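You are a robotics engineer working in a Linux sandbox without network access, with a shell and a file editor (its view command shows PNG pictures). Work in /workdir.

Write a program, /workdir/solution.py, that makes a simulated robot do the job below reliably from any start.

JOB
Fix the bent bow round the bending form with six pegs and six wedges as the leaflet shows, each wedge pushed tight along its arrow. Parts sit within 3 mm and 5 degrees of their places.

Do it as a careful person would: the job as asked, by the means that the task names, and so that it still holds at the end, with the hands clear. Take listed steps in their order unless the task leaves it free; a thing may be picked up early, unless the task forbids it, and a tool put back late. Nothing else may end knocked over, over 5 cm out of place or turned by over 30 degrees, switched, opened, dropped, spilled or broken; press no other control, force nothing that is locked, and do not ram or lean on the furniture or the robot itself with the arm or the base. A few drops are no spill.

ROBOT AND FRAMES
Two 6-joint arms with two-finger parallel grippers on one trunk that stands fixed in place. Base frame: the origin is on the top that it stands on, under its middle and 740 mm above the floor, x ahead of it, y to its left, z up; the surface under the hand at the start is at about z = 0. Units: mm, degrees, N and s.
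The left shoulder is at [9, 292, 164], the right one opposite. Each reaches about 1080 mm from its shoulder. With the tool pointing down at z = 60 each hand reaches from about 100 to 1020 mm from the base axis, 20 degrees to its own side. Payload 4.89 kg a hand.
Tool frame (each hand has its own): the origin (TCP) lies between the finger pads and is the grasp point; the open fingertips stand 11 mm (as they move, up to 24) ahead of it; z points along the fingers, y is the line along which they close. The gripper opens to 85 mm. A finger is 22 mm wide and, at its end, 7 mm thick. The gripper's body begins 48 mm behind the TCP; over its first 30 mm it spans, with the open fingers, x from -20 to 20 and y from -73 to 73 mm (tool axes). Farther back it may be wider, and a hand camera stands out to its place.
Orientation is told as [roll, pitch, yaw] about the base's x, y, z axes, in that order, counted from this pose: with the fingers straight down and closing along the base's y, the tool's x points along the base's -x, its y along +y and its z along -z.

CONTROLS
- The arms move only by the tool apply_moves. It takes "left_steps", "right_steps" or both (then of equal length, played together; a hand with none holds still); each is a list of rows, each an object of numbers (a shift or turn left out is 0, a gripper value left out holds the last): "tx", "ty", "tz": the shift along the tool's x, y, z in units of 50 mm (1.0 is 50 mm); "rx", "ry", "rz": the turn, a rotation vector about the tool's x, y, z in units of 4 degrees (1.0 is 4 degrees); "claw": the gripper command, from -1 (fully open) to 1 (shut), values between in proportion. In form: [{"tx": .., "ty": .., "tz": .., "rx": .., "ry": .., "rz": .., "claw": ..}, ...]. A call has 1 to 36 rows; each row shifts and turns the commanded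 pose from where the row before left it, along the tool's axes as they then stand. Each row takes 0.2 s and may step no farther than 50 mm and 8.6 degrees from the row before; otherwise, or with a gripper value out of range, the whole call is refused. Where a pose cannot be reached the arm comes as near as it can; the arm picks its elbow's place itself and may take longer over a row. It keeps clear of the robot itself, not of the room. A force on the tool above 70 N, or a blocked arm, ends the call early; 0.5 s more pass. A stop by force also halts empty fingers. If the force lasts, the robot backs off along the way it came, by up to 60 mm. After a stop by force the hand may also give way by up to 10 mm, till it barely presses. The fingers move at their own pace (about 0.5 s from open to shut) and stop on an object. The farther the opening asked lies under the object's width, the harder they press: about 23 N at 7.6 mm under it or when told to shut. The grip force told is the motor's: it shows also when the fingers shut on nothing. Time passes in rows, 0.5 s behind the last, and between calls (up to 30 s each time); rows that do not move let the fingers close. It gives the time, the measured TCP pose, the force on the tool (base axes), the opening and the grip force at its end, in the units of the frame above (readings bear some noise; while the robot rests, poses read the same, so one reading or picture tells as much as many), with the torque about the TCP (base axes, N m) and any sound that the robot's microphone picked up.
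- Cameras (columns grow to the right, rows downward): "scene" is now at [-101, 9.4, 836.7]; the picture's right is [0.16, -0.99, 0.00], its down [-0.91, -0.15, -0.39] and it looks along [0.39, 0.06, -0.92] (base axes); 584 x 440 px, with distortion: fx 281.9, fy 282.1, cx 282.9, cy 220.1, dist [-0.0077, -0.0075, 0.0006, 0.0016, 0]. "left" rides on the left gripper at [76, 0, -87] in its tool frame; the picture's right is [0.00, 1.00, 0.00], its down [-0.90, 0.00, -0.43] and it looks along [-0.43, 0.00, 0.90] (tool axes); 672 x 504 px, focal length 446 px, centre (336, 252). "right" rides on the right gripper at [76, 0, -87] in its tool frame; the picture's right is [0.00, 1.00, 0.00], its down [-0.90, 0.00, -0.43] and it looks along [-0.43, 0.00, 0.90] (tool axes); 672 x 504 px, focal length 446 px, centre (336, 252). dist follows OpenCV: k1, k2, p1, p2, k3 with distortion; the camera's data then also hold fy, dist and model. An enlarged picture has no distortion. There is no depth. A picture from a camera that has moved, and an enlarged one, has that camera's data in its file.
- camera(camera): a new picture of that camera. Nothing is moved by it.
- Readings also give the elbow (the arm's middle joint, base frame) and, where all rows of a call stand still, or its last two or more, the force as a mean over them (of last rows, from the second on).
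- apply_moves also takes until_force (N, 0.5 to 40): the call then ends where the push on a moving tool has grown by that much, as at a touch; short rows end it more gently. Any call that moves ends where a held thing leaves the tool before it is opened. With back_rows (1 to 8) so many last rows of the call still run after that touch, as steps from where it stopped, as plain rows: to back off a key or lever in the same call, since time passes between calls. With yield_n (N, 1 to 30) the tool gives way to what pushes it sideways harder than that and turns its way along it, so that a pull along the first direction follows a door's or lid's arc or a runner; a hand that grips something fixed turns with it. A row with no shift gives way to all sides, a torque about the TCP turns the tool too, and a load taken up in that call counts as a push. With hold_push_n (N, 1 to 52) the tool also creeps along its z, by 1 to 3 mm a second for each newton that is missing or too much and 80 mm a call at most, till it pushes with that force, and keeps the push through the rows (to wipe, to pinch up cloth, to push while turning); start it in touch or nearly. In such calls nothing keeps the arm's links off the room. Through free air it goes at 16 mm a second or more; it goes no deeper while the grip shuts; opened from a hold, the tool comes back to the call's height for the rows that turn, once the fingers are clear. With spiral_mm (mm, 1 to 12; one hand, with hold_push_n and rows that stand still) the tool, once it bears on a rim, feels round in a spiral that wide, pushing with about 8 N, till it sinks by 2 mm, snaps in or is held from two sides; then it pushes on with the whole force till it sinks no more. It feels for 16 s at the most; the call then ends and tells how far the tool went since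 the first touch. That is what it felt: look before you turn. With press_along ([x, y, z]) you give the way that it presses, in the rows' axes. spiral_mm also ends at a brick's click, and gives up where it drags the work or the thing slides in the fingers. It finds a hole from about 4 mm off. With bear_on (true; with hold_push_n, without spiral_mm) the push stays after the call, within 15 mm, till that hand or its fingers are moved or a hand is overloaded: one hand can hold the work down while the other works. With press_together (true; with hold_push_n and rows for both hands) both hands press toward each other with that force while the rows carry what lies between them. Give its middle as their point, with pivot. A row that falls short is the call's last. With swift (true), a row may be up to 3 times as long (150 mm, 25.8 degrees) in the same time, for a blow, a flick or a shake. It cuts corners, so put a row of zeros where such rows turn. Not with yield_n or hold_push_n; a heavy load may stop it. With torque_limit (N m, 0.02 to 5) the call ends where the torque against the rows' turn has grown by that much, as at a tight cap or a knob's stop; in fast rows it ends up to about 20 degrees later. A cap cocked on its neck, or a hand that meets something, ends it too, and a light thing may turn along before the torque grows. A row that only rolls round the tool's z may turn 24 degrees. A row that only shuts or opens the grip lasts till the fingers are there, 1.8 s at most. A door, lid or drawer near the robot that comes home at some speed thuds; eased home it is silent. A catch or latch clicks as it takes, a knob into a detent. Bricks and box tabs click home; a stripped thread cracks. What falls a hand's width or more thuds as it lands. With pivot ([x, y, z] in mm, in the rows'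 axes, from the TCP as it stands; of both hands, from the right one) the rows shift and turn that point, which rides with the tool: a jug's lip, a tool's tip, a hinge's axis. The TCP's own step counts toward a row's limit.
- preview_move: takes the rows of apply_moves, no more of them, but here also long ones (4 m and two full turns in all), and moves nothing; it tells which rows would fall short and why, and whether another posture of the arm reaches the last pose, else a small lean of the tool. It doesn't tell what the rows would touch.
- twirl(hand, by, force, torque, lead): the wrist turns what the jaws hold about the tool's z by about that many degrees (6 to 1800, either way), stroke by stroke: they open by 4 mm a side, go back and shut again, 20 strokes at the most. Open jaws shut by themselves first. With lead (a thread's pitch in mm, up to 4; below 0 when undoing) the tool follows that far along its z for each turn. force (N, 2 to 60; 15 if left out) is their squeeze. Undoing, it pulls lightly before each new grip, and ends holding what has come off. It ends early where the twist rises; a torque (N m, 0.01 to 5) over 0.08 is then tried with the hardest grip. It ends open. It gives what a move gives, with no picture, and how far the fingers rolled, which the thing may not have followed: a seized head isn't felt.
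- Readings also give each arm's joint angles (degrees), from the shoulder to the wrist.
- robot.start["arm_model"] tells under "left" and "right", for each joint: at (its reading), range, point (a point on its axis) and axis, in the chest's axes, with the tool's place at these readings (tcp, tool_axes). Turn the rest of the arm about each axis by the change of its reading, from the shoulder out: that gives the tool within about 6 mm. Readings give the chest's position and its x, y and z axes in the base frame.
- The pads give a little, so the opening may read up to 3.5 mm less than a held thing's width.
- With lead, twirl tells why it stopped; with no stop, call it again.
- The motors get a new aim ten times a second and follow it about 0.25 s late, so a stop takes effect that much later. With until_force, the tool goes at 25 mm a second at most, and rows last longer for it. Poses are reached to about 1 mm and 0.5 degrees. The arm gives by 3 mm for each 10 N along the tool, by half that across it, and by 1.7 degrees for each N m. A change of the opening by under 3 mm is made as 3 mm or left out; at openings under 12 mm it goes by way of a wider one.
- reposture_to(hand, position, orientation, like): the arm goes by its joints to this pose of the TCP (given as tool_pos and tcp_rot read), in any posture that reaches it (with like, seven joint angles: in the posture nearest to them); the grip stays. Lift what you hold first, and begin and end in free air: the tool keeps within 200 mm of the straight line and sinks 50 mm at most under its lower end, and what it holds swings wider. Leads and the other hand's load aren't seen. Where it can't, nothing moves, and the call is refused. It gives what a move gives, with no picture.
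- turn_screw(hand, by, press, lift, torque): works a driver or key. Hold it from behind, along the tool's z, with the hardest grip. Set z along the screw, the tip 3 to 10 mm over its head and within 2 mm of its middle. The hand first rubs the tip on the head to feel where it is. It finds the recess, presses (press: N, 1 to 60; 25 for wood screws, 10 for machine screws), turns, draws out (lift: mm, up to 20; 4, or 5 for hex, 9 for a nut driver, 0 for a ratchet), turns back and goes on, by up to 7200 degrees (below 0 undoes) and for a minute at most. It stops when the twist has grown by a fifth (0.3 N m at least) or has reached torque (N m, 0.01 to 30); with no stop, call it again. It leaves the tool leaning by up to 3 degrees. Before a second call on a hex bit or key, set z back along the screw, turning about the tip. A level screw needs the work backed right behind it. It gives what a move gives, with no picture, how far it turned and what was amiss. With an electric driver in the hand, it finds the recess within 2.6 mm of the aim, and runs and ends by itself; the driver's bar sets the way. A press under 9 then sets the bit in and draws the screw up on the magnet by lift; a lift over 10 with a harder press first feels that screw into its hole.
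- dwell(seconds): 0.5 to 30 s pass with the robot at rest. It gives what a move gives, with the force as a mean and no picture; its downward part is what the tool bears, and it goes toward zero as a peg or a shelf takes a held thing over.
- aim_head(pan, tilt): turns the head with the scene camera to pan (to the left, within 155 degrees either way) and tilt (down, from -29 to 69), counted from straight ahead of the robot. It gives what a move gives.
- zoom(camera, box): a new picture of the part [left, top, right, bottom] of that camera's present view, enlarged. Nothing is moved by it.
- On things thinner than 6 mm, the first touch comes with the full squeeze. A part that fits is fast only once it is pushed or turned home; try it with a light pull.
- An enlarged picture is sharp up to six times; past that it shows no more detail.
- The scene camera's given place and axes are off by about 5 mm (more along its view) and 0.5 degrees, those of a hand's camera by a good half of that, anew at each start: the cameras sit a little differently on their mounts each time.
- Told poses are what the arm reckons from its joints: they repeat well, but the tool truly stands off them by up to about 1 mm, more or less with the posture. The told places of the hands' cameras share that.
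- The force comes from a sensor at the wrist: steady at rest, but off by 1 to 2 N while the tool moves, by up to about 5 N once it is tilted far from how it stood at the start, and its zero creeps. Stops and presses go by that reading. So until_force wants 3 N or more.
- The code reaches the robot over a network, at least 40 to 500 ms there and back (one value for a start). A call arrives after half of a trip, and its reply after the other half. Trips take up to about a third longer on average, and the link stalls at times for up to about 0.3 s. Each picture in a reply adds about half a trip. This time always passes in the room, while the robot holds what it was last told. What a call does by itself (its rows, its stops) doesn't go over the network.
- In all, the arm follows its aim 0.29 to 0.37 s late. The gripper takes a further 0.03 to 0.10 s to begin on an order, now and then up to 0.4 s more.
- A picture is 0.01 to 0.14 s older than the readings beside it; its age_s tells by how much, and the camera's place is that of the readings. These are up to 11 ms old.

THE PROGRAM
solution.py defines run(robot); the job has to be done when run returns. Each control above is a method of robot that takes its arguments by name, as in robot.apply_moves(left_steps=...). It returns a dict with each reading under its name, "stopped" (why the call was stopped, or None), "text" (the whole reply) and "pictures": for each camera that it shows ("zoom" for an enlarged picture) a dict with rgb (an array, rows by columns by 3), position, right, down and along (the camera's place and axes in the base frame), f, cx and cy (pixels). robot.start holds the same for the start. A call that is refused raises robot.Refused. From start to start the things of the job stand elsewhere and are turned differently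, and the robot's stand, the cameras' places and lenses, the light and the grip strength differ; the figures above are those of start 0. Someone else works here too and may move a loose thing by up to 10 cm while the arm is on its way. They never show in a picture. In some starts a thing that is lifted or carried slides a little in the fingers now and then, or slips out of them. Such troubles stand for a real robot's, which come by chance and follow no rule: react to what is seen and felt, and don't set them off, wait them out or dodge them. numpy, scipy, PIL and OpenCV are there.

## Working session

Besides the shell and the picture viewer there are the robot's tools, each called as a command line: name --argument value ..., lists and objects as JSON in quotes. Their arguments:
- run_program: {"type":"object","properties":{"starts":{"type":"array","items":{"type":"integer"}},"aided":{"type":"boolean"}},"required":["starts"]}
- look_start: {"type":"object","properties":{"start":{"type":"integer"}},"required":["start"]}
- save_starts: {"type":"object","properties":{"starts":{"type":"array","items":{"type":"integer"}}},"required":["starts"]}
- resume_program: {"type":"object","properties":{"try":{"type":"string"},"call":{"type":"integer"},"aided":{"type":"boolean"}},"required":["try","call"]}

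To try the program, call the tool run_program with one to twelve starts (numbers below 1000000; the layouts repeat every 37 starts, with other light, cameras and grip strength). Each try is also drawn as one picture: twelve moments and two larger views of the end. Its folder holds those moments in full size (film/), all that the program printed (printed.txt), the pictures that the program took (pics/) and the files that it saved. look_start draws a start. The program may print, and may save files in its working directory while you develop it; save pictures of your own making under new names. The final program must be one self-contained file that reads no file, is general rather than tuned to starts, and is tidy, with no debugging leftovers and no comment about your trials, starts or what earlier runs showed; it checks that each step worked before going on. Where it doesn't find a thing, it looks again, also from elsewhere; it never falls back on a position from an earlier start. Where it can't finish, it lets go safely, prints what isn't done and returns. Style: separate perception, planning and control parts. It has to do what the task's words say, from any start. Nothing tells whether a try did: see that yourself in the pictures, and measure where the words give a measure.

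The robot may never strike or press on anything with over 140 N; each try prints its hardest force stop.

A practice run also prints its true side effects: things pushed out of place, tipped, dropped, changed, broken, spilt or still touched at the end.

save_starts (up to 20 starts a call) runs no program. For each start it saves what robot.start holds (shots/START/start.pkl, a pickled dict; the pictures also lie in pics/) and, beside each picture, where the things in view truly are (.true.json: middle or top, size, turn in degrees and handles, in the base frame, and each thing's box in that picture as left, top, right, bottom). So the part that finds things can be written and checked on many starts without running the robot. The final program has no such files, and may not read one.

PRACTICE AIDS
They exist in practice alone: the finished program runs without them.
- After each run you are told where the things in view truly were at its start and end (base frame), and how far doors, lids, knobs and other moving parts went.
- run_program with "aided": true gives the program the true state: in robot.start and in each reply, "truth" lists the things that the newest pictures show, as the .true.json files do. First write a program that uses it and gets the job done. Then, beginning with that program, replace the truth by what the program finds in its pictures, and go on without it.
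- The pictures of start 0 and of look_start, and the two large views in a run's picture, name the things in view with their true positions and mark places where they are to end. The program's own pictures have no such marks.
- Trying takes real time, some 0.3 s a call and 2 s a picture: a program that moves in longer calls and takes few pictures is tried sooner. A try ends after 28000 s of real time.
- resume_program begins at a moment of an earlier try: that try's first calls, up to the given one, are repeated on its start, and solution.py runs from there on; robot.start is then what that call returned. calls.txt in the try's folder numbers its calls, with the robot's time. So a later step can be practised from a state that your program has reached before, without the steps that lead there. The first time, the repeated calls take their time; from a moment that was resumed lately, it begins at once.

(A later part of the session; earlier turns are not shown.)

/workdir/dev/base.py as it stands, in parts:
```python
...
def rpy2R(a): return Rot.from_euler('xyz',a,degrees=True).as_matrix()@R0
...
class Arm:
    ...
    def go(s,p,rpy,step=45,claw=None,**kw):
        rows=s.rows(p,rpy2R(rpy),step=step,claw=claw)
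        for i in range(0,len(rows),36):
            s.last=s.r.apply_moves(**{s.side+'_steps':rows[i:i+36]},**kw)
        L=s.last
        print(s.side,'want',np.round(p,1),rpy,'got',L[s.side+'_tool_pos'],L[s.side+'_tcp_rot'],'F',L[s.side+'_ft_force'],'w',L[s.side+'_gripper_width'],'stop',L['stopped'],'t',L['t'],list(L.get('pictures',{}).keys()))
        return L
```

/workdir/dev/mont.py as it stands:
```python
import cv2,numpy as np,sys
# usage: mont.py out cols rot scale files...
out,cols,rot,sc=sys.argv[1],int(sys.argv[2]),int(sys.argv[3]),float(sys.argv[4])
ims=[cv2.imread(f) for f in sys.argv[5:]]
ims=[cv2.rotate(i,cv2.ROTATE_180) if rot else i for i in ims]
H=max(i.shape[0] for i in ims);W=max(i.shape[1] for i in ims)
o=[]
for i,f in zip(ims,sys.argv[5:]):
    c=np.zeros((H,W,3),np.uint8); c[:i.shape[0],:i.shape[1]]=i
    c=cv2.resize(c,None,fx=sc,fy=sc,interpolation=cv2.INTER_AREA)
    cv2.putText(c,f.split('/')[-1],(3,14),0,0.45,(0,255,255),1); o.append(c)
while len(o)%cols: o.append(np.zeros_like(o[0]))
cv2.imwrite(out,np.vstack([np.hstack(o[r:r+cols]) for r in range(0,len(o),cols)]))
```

View /workdir/dev/a.png

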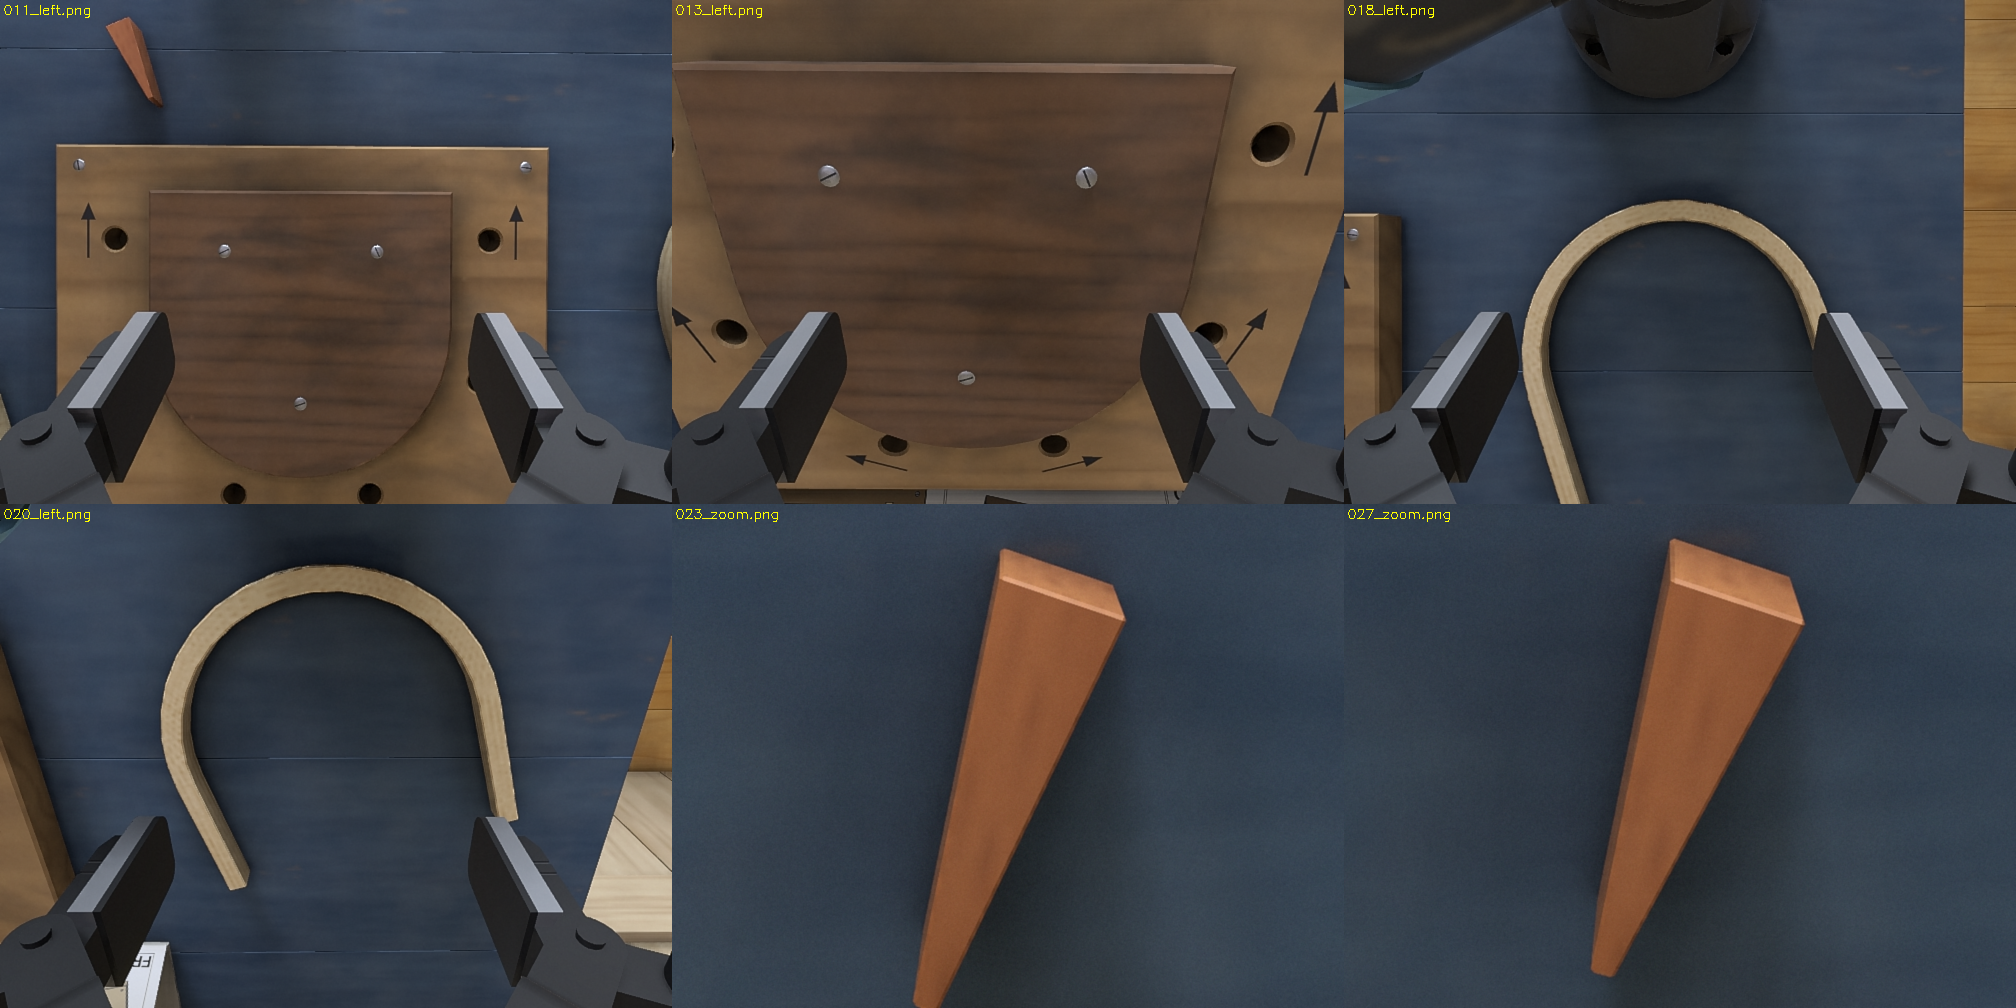

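View /workdir/dev/b.png

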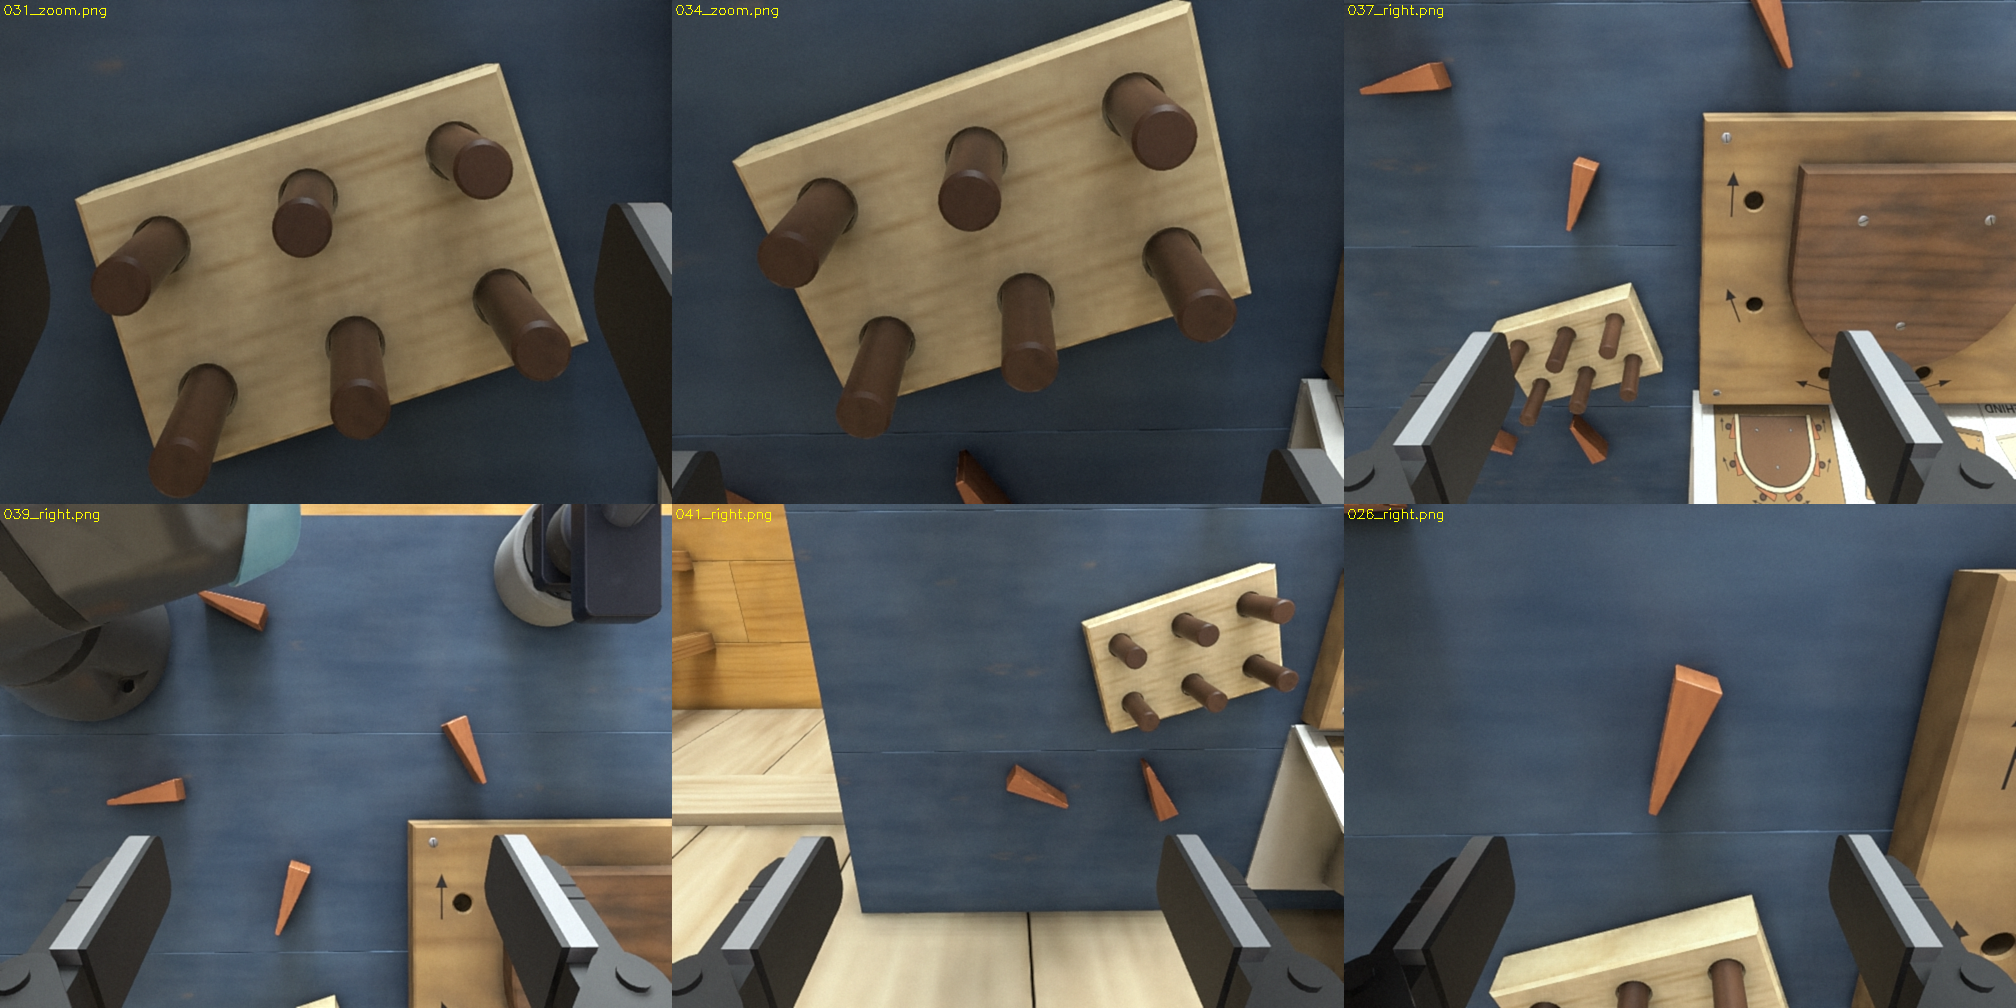

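```bash
cd /workdir; cat > dev/tools.py <<'E'
import numpy as np, cv2, json
def load(path):
    d=json.load(open(path.replace('.png','.json')))
    for k in ('position','right','down','along'): d[k]=np.array(d[k],float)
    d['rgb']=cv2.imread(path)[...,::-1].copy()
    return d
def proj(p,P):
    d=np.asarray(P,float)-p['position']; z=d@p['along']
    return np.stack([p['cx']+p['f']*(d@p['right'])/z,p['cy']+p.get('fy',p['f'])*(d@p['down'])/z],-1)
def ray(p,uv):
    uv=np.asarray(uv,float)
    return p['along']+((uv[...,:1]-p['cx'])/p['f'])*p['right']+((uv[...,1:]-p['cy'])/p.get('fy',p['f']))*p['down']
def onplane(p,uv,z):
    r=ray(p,uv); return p['position']+r*((z-p['position'][2])/r[...,2:])
def ortho(p,z,x0,x1,y0,y1,res):
    xs=np.arange(x1,x0,-res); ys=np.arange(y1,y0,-res)
    X,Y=np.meshgrid(xs,ys,indexing='ij')
    uv=proj(p,np.stack([X,Y,np.full_like(X,z)],-1)).astype(np.float32)
    return cv2.remap(p['rgb'],uv[...,0],uv[...,1],cv2.INTER_CUBIC)
def tri(ps,uvs):
    A=np.zeros((3,3));b=np.zeros(3)
    for p,uv in zip(ps,uvs):
        r=ray(p,uv); r/=np.linalg.norm(r); M=np.eye(3)-np.outer(r,r); A+=M; b+=M@p['position']
    return np.linalg.solve(A,b)
E
python3 -c "
import sys; sys.path.insert(0,'dev')
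from tools import *
a=load('runs/005_start0/pics/011_left.png'); b=load('runs/004_start0/pics/021_left.png'); c=load('runs/005_start0/pics/013_left.png'); d=load('runs/005_start0/pics/037_right.png')
print(tri([a,b],[(79,164),(61.5,66.5)]), tri([a,b],[(525.5,167),(549.5,70)]))
print(tri([a,b,c],[(224.5,251),(230.5,169),(157,176)]),tri([a,b,c],[(377,251.5),(382,169.5),(414.5,178)]),tri([a,b,c],[(300.5,404),(309,299),(294,378)]))
print(tri([a,b,d],[(79,164),(61.5,66.5),(382,137)]), tri([a,b,d],[(224.5,251),(230.5,169),(519,221)]))
print(tri([a,b,d],[(115.5,238.5),(117.5,146.5),(409.5,200.5)]))
"

```

```text
[ 239.01401985 -109.71040518   37.87630403] [240.52873935 191.30703898  41.24647735]
[298.30423872  -6.53390645  56.23690288] [297.66584263  89.23554572  61.01981286] [396.16282253  41.06017348  53.87964861]
[ 239.56286391 -114.45609463   30.67800576] [298.81199387  -7.07321582  58.75641797]
[290.82169381 -89.24374987  31.21265483]
```

```bash
cd /workdir; python3 -c "
import pickle,cv2,numpy as np
ims=[]
for s in range(37):
    st=pickle.load(open(f'shots/{s}/start.pkl','rb'))
    P=st['pictures']
    if s%4==0: print(s,{c:(P[c]['rgb'].shape,P[c]['f'],P[c]['cx'],P[c]['cy'],P[c].get('dist')) for c in P})
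    ims.append(cv2.resize(cv2.rotate(P['left']['rgb'],cv2.ROTATE_180),None,fx=.5,fy=.5,interpolation=cv2.INTER_AREA))
g=np.vstack([np.hstack(ims[r*6:r*6+6]) for r in range(6)])
cv2.imwrite('dev/a.png',g[...,::-1])
"

```

```text
0 {'scene': ((440, 584, 3), 281.9, 282.9, 220.1, array([-0.0077, -0.0075,  0.0006,  0.0016,  0.    ])), 'right': ((504, 672, 3), 446.0, 336.0, 252.0, None), 'left': ((504, 672, 3), 446.0, 336.0, 252.0, None)}
4 {'scene': ((440, 584, 3), 244.9, 282.9, 220.1, array([-0.0077, -0.0075,  0.0006,  0.0016,  0.    ])), 'right': ((504, 672, 3), 446.0, 336.0, 252.0, None), 'left': ((504, 672, 3), 446.0, 336.0, 252.0, None)}
8 {'scene': ((440, 584, 3), 243.8, 282.9, 220.1, array([-0.0077, -0.0075,  0.0006,  0.0016,  0.    ])), 'right': ((504, 672, 3), 446.0, 336.0, 252.0, None), 'left': ((504, 672, 3), 446.0, 336.0, 252.0, None)}
12 {'scene': ((440, 584, 3), 264.8, 282.9, 220.1, array([-0.0077, -0.0075,  0.0006,  0.0016,  0.    ])), 'right': ((504, 672, 3), 446.0, 336.0, 252.0, None), 'left': ((504, 672, 3), 446.0, 336.0, 252.0, None)}
16 {'scene': ((440, 584, 3), 275.9, 282.9, 220.1, array([-0.0077, -0.0075,  0.0006,  0.0016,  0.    ])), 'right': ((504, 672, 3), 446.0, 336.0, 252.0, None), 'left': ((504, 672, 3), 446.0, 336.0, 252.0, None)}
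20 {'scene': ((440, 584, 3), 244.9, 282.9, 220.1, array([-0.0077, -0.0075,  0.0006,  0.0016,  0.    ])), 'right': ((504, 672, 3), 446.0, 336.0, 252.0, None), 'left': ((504, 672, 3), 446.0, 336.0, 252.0, None)}
24 {'scene': ((440, 584, 3), 297.4, 282.9, 220.1, array([-0.0077, -0.0075,  0.0006,  0.0016,  0.    ])), 'right': ((504, 672, 3), 446.0, 336.0, 252.0, None), 'left': ((504, 672, 3), 446.0, 336.0, 252.0, None)}
28 {'scene': ((440, 584, 3), 254.7, 282.9, 220.1, array([-0.0077, -0.0075,  0.0006,  0.0016,  0.    ])), 'right': ((504, 672, 3), 446.0, 336.0, 252.0, None), 'left': ((504, 672, 3), 446.0, 336.0, 252.0, None)}
32 {'scene': ((440, 584, 3), 312.3, 282.9, 220.1, array([-0.0077, -0.0075,  0.0006,  0.0016,  0.    ])), 'right': ((504, 672, 3), 446.0, 336.0, 252.0, None), 'left': ((504, 672, 3), 446.0, 336.0, 252.0, None)}
36 {'scene': ((440, 584, 3), 251.8, 282.9, 220.1, array([-0.0077, -0.0075,  0.0006,  0.0016,  0.    ])), 'right': ((504, 672, 3), 446.0, 336.0, 252.0, None), 'left': ((504, 672, 3), 446.0, 336.0, 252.0, None)}
```

View /workdir/dev/a.png

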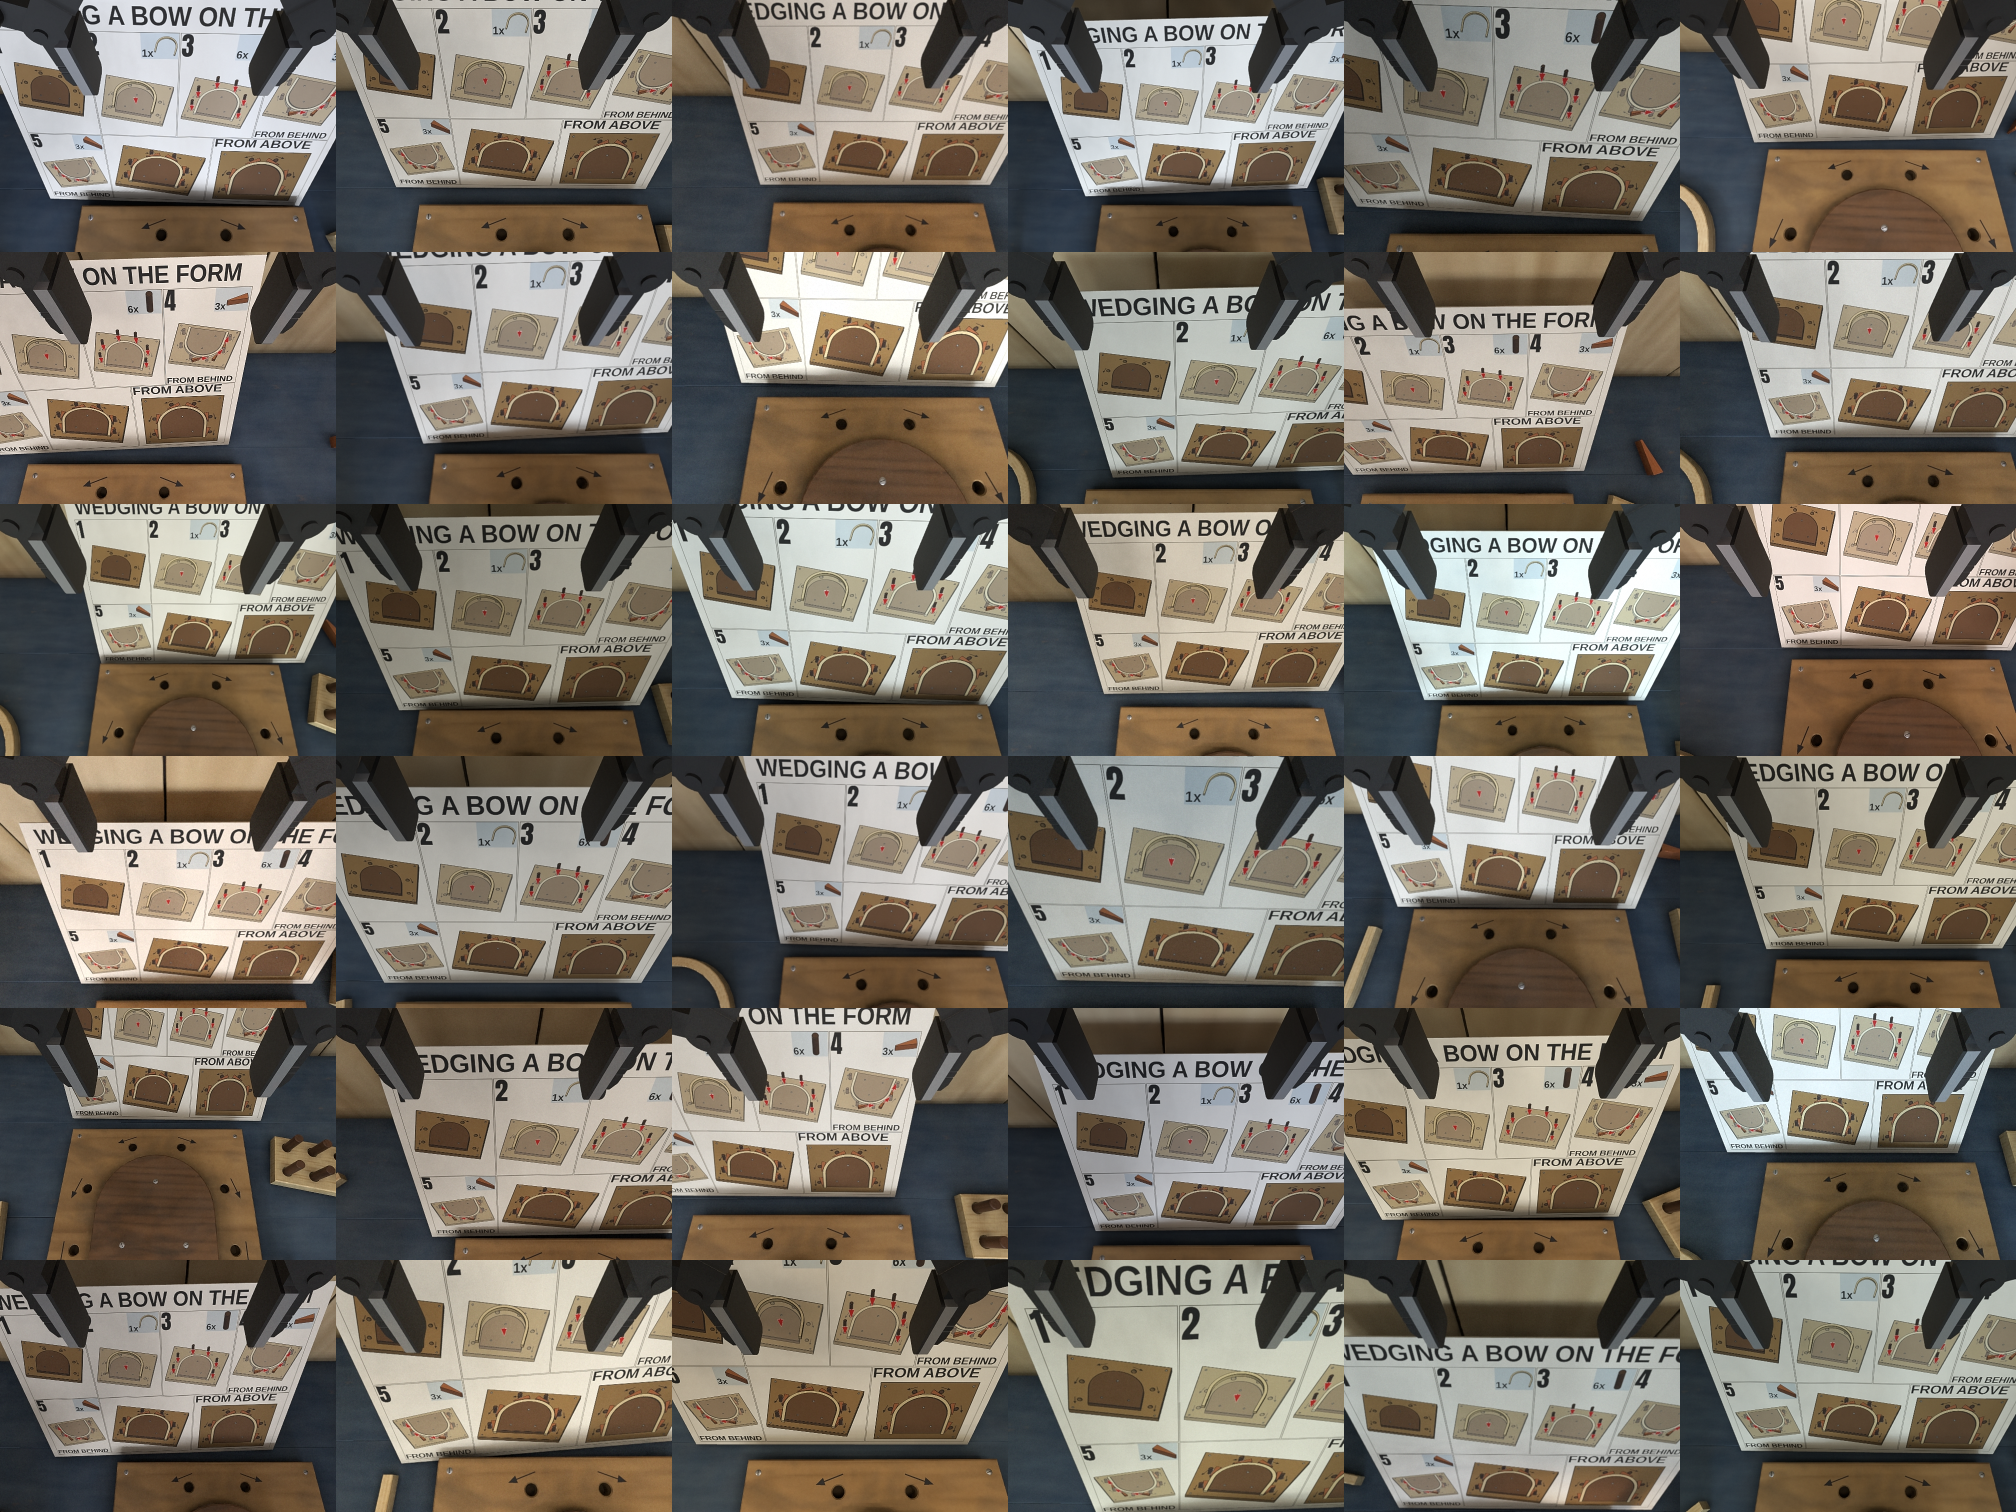

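```bash
cd /workdir; cat dev/base.py > solution.py; cat >> solution.py <<'E'
REC=[]
def cam(robot,A):
    r=robot.camera(camera=A.side); p=r['pictures'][A.side]
    REC.append(dict(side=A.side,pic=p,pos=A.last[A.side+'_tool_pos'],rot=A.last[A.side+'_tcp_rot'],q=A.last[A.side+'_joint angles']))
    if len(REC)==1: print(r.keys())
def touch(A,x,y,z0,z1,yaw=0):
    A.go([x,y,z0],[0,0,yaw],claw=1)
    r=A.go([x,y,z1],[0,0,yaw],step=2,until_force=4)
    print(r['text'].split('\n')[0:3], r['stopped'])
    r=A.r.dwell(seconds=0.5); A.last=r; print('  dwell',r[A.side+'_tool_pos'],r[A.side+'_ft_force'])
    A.go([x,y,z0+20],[0,0,yaw])
def run(robot):
    L=Arm(robot,'left'); R=Arm(robot,'right')
    C=np.array([355,40])
    for A,yaws in ((L,[0,60,0,-60,-120,-180,-90,0]),(R,[0,-60,0,60,120,180,90,0])):
        A.go([330,40,300],[0,0,0],claw=1)
        for i,y in enumerate(yaws):
            u=np.array([np.cos(np.radians(y)),np.sin(np.radians(y))])
            h=[260,220,170,220,220,240,150,300][i]
            p=C-u*(-10+0.15*h)
            A.go([p[0],p[1],h],[0,0,y]); cam(robot,A)
        A.go([330,40,250],[0,25,0]); cam(robot,A)
        A.go([330,40,250],[20,0,0]); cam(robot,A)
        A.go([330,40,250],[-20,0,0]); cam(robot,A)
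        A.go([330,40,150],[0,0,0])
        touch(A,350,40,100,70)
        A.go([330,170,120],[0,0,0])
        touch(A,330,170,75,45)
        A.go([170,60,120],[0,0,0])
        touch(A,170,60,45,10)
        A.go([300,60,200],[0,0,0])
        for c in (-1,-0.5,0,0.3,0.5,0.6,0.7,0.8,1):
            A.last=robot.apply_moves(**{A.side+'_steps':[{'claw':c}]}); print(c,A.last[A.side+'_gripper_width'],A.last[A.side+'_gripper_force'],A.last[A.side+'_tool_pos'],A.last[A.side+'_tcp_rot'],A.last['t'])
        A.go([450,450 if A is L else -450,300],[0,0,0])
    pickle.dump(REC,open('rec.pkl','wb'))
E
```

```text
(no output)
```

run_program --starts '[0]'

```text
start 0: the program ran to its end; ended at 130 s after 98 calls; force stops 0; side effects: none; picture: runs/006_start0/film.png
truly, at the start (base frame, mm): bent oak bow middle [321.0, 430.0, 10.0], turned 107.0 degrees; walnut peg middle [414.0, -212.0, 40.0], turned -72.0 degrees; cherry wedge middle [35.0, -287.0, 11.0], turned -110.0 degrees; walnut peg middle [429.0, -260.0, 40.0], turned -72.0 degrees; cherry wedge middle [294.0, -237.0, 11.0], turned -19.0 degrees; walnut peg middle [444.0, -307.0, 40.0], turned -72.0 degrees; cherry wedge middle [582.0, -257.0, 11.0], turned -153.0 degrees; walnut peg middle [462.0, -197.0, 40.0], turned -72.0 degrees; cherry wedge middle [583.0, -368.0, 11.0], turned 63.0 degrees; walnut peg middle [477.0, -245.0, 40.0], turned -72.0 degrees; cherry wedge middle [164.0, -78.0, 11.0], turned 24.0 degrees; walnut peg middle [492.0, -292.0, 40.0], turned -72.0 degrees; leaflet middle [622.0, 72.0, 133.0], turned -91.0 degrees; peg block middle [453.0, -252.0, 13.0], turned -72.0 degrees
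truly, at the end (base frame, mm): bent oak bow middle [321.0, 430.0, 10.0], turned 107.0 degrees; walnut peg middle [414.0, -212.0, 40.0], turned -72.0 degrees; cherry wedge middle [35.0, -287.0, 11.0], turned -110.0 degrees; walnut peg middle [429.0, -260.0, 40.0], turned -72.0 degrees; cherry wedge middle [294.0, -237.0, 11.0], turned -19.0 degrees; walnut peg middle [444.0, -307.0, 40.0], turned -72.0 degrees; cherry wedge middle [582.0, -257.0, 11.0], turned -153.0 degrees; walnut peg middle [462.0, -197.0, 40.0], turned -72.0 degrees; cherry wedge middle [583.0, -368.0, 11.0], turned 63.0 degrees; walnut peg middle [477.0, -245.0, 40.0], turned -72.0 degrees; cherry wedge middle [164.0, -78.0, 11.0], turned 24.0 degrees; walnut peg middle [492.0, -292.0, 40.0], turned -72.0 degrees; peg block middle [453.0, -252.0, 13.0], turned -72.0 degrees
[0, 0, 0] got [330.3, 170.5, 75.1] [0.1, -0.1, -0.1] F [-0.7, 0.2, 0.1] w 0.0 stop None t 101.7 []
right want [330 170  45] [0, 0, 0] got [330.5, 170.2, 54.6] [0.1, -0.1, 0.0] F [0.3, -0.1, 0.8] w 0.0 stop stopped in row 13 (right hand): the force on the tool changed by as much as was asked; the commanded pose now lies on the row's line, as far along as the tool got t 105.0 []
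['t: 105.0', 'left_tool_pos: [450.3, 449.7, 300.0]', 'left_tcp_rot: [0.3, 0.1, 0.0]'] stopped in row 13 (right hand): the force on the tool changed by as much as was asked; the commanded pose now lies on the row's line, as far along as the tool got
  dwell [330.5, 170.2, 54.6] [0.1, -0.4, 0.5]
right want [330 170  95] [0, 0, 0] got [330.4, 170.1, 95.4] [0.2, -0.2, 0.0] F [0.2, 0.1, -0.1] w 0.0 stop None t 106.9 []
right want [170  60 120] [0, 0, 0] got [169.9, 59.9, 120.6] [-0.1, 0.0, 0.0] F [-0.3, 0.3, 0.0] w 0.0 stop None t 108.7 []
right want [170  60  45] [0, 0, 0] got [169.3, 59.4, 45.2] [-0.3, 0.2, 0.0] F [-0.3, 0.0, 0.3] w 0.0 stop None t 109.8 []
right want [170  60  10] [0, 0, 0] got [169.5, 59.4, 24.4] [-0.2, 0.1, 0.0] F [-0.2, 0.4, 0.7] w 0.0 stop stopped in row 13 (right hand): the force on the tool changed by as much as was asked; the commanded pose now lies on the row's line, as far along as the tool got t 112.9 []
['t: 112.9', 'left_tool_pos: [450.3, 449.7, 300.0]', 'left_tcp_rot: [0.3, 0.1, 0.0]'] stopped in row 13 (right hand): the force on the tool changed by as much as was asked; the commanded pose now lies on the row's line, as far along as the tool got
  dwell [169.6, 59.4, 24.5] [-0.2, -0.2, -0.1]
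right want [170  60  65] [0, 0, 0] got [170.0, 60.0, 64.6] [-0.1, -0.4, 0.0] F [0.4, 0.1, -0.6] w 0.0 stop None t 114.8 []
right want [300  60 200] [0, 0, 0] got [300.8, 60.8, 199.4] [-0.1, 0.2, 0.0] F [0.0, -0.1, 0.3] w 0.0 stop None t 116.5 []
-1 85.3 0.1 [300.9, 60.8, 199.2] [-0.1, 0.1, 0.0] 117.9
-0.5 64.0 0.1 [300.9, 60.8, 199.2] [-0.1, 0.1, 0.0] 119.0
0 42.1 0.0 [300.8, 60.8, 199.2] [-0.1, 0.1, 0.0] 120.1
0.3 30.0 0.1 [300.8, 60.8, 199.1] [-0.1, 0.1, 0.0] 121.2
0.5 21.3 0.1 [300.8, 60.8, 199.1] [-0.1, 0.1, 0.0] 122.3
0.6 17.3 0.2 [300.8, 60.8, 199.1] [-0.1, 0.1, 0.0] 123.2
0.7 13.2 0.0 [300.8, 60.8, 199.7] [-0.1, 0.1, 0.0] 124.2
0.8 8.1 0.0 [300.8, 60.8, 199.6] [-0.1, 0.1, 0.0] 125.3
1 0.0 17.6 [300.8, 60.8, 199.6] [-0.1, 0.1, 0.0] 126.4
right want [ 450 -450  300] [0, 0, 0] got [452.5, -449.6, 298.5] [0.5, 0.2, 0.1] F [-0.3, 0.4, 0.1] w 0.0 stop None t 129.7 []
```

```bash
cd /workdir; ls runs/006_start0; grep -E "dwell|dict_keys" runs/006_start0/printed.txt; grep -E "^(left|right) want" runs/006_start0/printed.txt | grep -v stopped | awk '{ $NF=""; print}' | cut -c1-110 | head -14; cd runs/006_start0/pics;  python3 /workdir/dev/mont.py /workdir/dev/a.png 4 0 0.5 $(ls *left.png | tail -n +2)
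```

```text
calls.txt
film
film.png
pics
printed.txt
rec.pkl
solution.py
dict_keys(['stopped', 'text', 'taken', 'pictures'])
  dwell [350.3, 39.9, 78.3] [0.0, 1.3, 1.0]
  dwell [330.8, 170.5, 53.9] [-0.3, 1.1, 0.3]
  dwell [169.9, 59.5, 24.1] [-0.3, 0.9, 0.6]
  dwell [350.3, 39.6, 78.7] [-0.2, -0.2, 0.4]
  dwell [330.5, 170.2, 54.6] [0.1, -0.4, 0.5]
  dwell [169.6, 59.4, 24.5] [-0.2, -0.2, -0.1]
left want [330 40 300] [0, 0, 0] got [329.6, 40.3, 299.6] [0.0, -0.1, 0.0] F [0.2, 0.5, -0.5] w 0.0 stop None 
left want [326. 40. 260.] [0, 0, 0] got [325.9, 39.3, 260.5] [0.1, 0.1, 0.0] F [-0.1, 0.5, 0.3] w 0.0 stop Non
left want [343.5 20.1 220. ] [0, 0, 60] got [343.8, 19.6, 219.1] [0.1, 0.2, 59.9] F [0.0, 1.2, -0.1] w 0.0 sto
left want [339.5 40. 170. ] [0, 0, 0] got [339.3, 40.4, 170.1] [0.0, 0.0, 0.2] F [0.2, 0.8, 0.5] w 0.0 stop No
left want [343.5 59.9 220. ] [0, 0, -60] got [343.4, 60.0, 220.3] [-0.1, -0.1, -60.2] F [-0.1, 0.9, -0.6] w 0.
left want [366.5 59.9 220. ] [0, 0, -120] got [366.7, 60.5, 219.9] [-0.1, 0.3, -119.9] F [-0.2, 0.6, 0.1] w 0.
left want [381. 40. 240.] [0, 0, -180] got [380.8, 39.4, 240.1] [0.1, 0.2, -179.8] F [-0.3, 1.3, 0.6] w 0.0 st
left want [355. 52.5 150. ] [0, 0, -90] got [355.1, 52.9, 150.1] [-0.1, 0.1, -90.2] F [0.2, 1.0, 0.5] w 0.0 st
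left want [320. 40. 300.] [0, 0, 0] got [320.1, 40.1, 300.8] [-0.1, -0.1, -0.1] F [-0.4, 0.7, -0.1] w 0.0 stop
left want [330 40 250] [0, 25, 0] got [330.2, 40.4, 250.1] [-0.1, 25.0, 0.1] F [0.2, 1.8, 1.0] w 0.0 stop None
left want [330 40 250] [20, 0, 0] got [330.0, 40.2, 249.7] [19.9, 0.4, 0.0] F [0.1, 1.0, 0.8] w 0.0 stop None 
left want [330 40 250] [-20, 0, 0] got [329.9, 39.8, 250.4] [-19.9, -0.4, 0.1] F [-0.3, 1.1, -1.1] w 0.0 stop 
left want [330 40 150] [0, 0, 0] got [329.8, 40.1, 150.0] [0.1, 0.3, 0.1] F [-0.4, 0.6, 0.1] w 0.0 stop None t
left want [350 40 100] [0, 0, 0] got [349.9, 39.9, 99.6] [-0.1, -0.2, 0.1] F [-1.0, 0.9, 0.2] w 0.0 stop None 
```

View /workdir/dev/a.png

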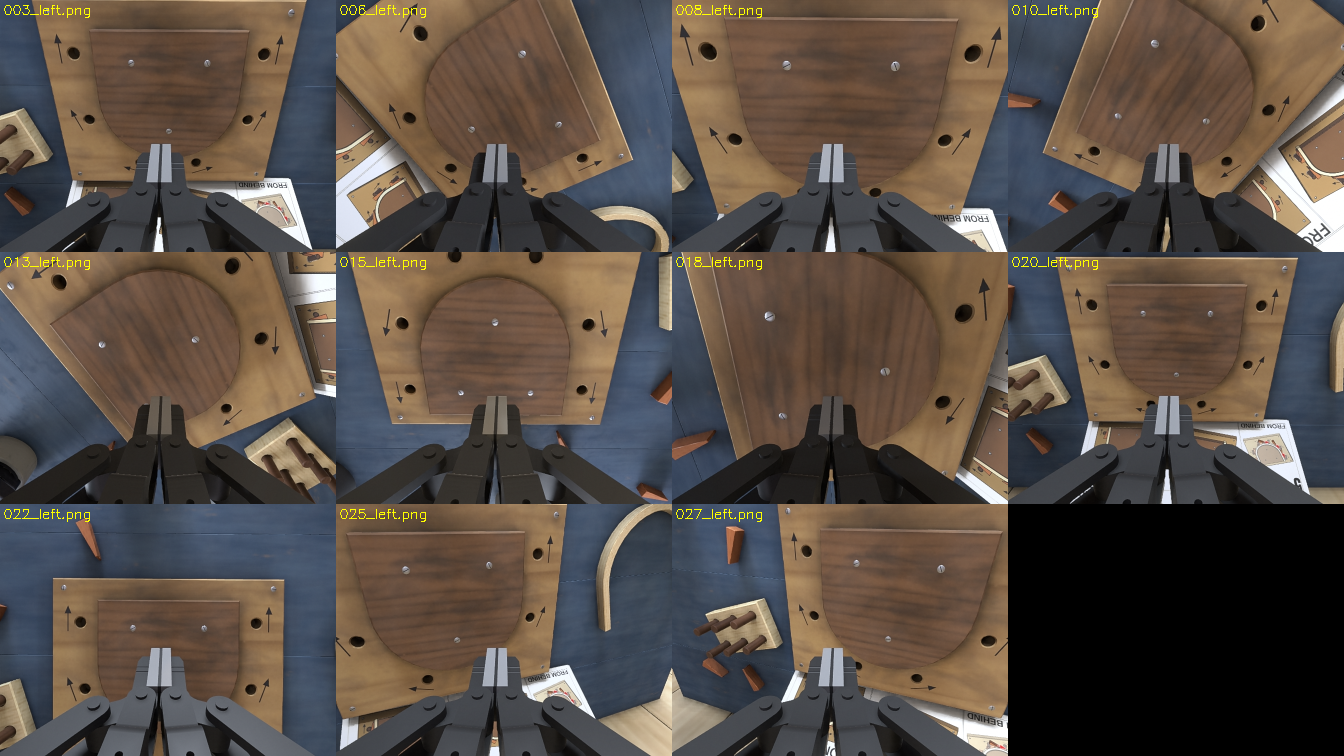

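```bash
cd /workdir; cat > dev/ba0.py <<'E'
import sys; sys.path.insert(0,'dev')
from tools import *
from base import rpy2R
import pickle
from scipy.optimize import least_squares
from scipy.spatial.transform import Rotation as Rot
REC=pickle.load(open('runs/006_start0/rec.pkl','rb'))
for r in REC[:3]+REC[11:13]:
    R=rpy2R(r['rot']); p=r['pic']
    print(np.round(R.T@(p['position']-r['pos']),2), np.round(R.T@p['along'],4),np.round(R.T@p['right'],4), p['position'])
o=[ortho(REC[i]['pic'],30,200,530,-140,220,0.5) for i in (7,18)]
cv2.imwrite('dev/a.png',np.hstack(o)[...,::-1])
E
python3 dev/ba0.py
```

```text
[ 76.45  -0.15 -86.87] [-4.299e-01  2.000e-04  9.029e-01] [1.e-03 1.e+00 2.e-04] [249.6  39.  347.5]
[ 76.63   0.41 -86.93] [-4.308e-01  4.000e-04  9.025e-01] [ 2.0000e-04  1.0001e+00 -3.0000e-04] [305.3 -46.3 306.3]
[ 7.62e+01 -3.00e-02 -8.70e+01] [-4.288e-01 -1.000e-04  9.034e-01] [1.e-04 1.e+00 2.e-04] [263.1  40.1 257.1]
[ 7.696e+01 -4.000e-02 -8.733e+01] [-4.307e-01  6.000e-04  9.025e-01] [-3.e-04  1.e+00 -7.e-04] [250.2  40.1 348.7]
[ 76.71  -0.68 -87.04] [-4.300e-01 -6.000e-04  9.029e-01] [5.e-04 1.e+00 8.e-04] [304.8 126.3 307.1]
```

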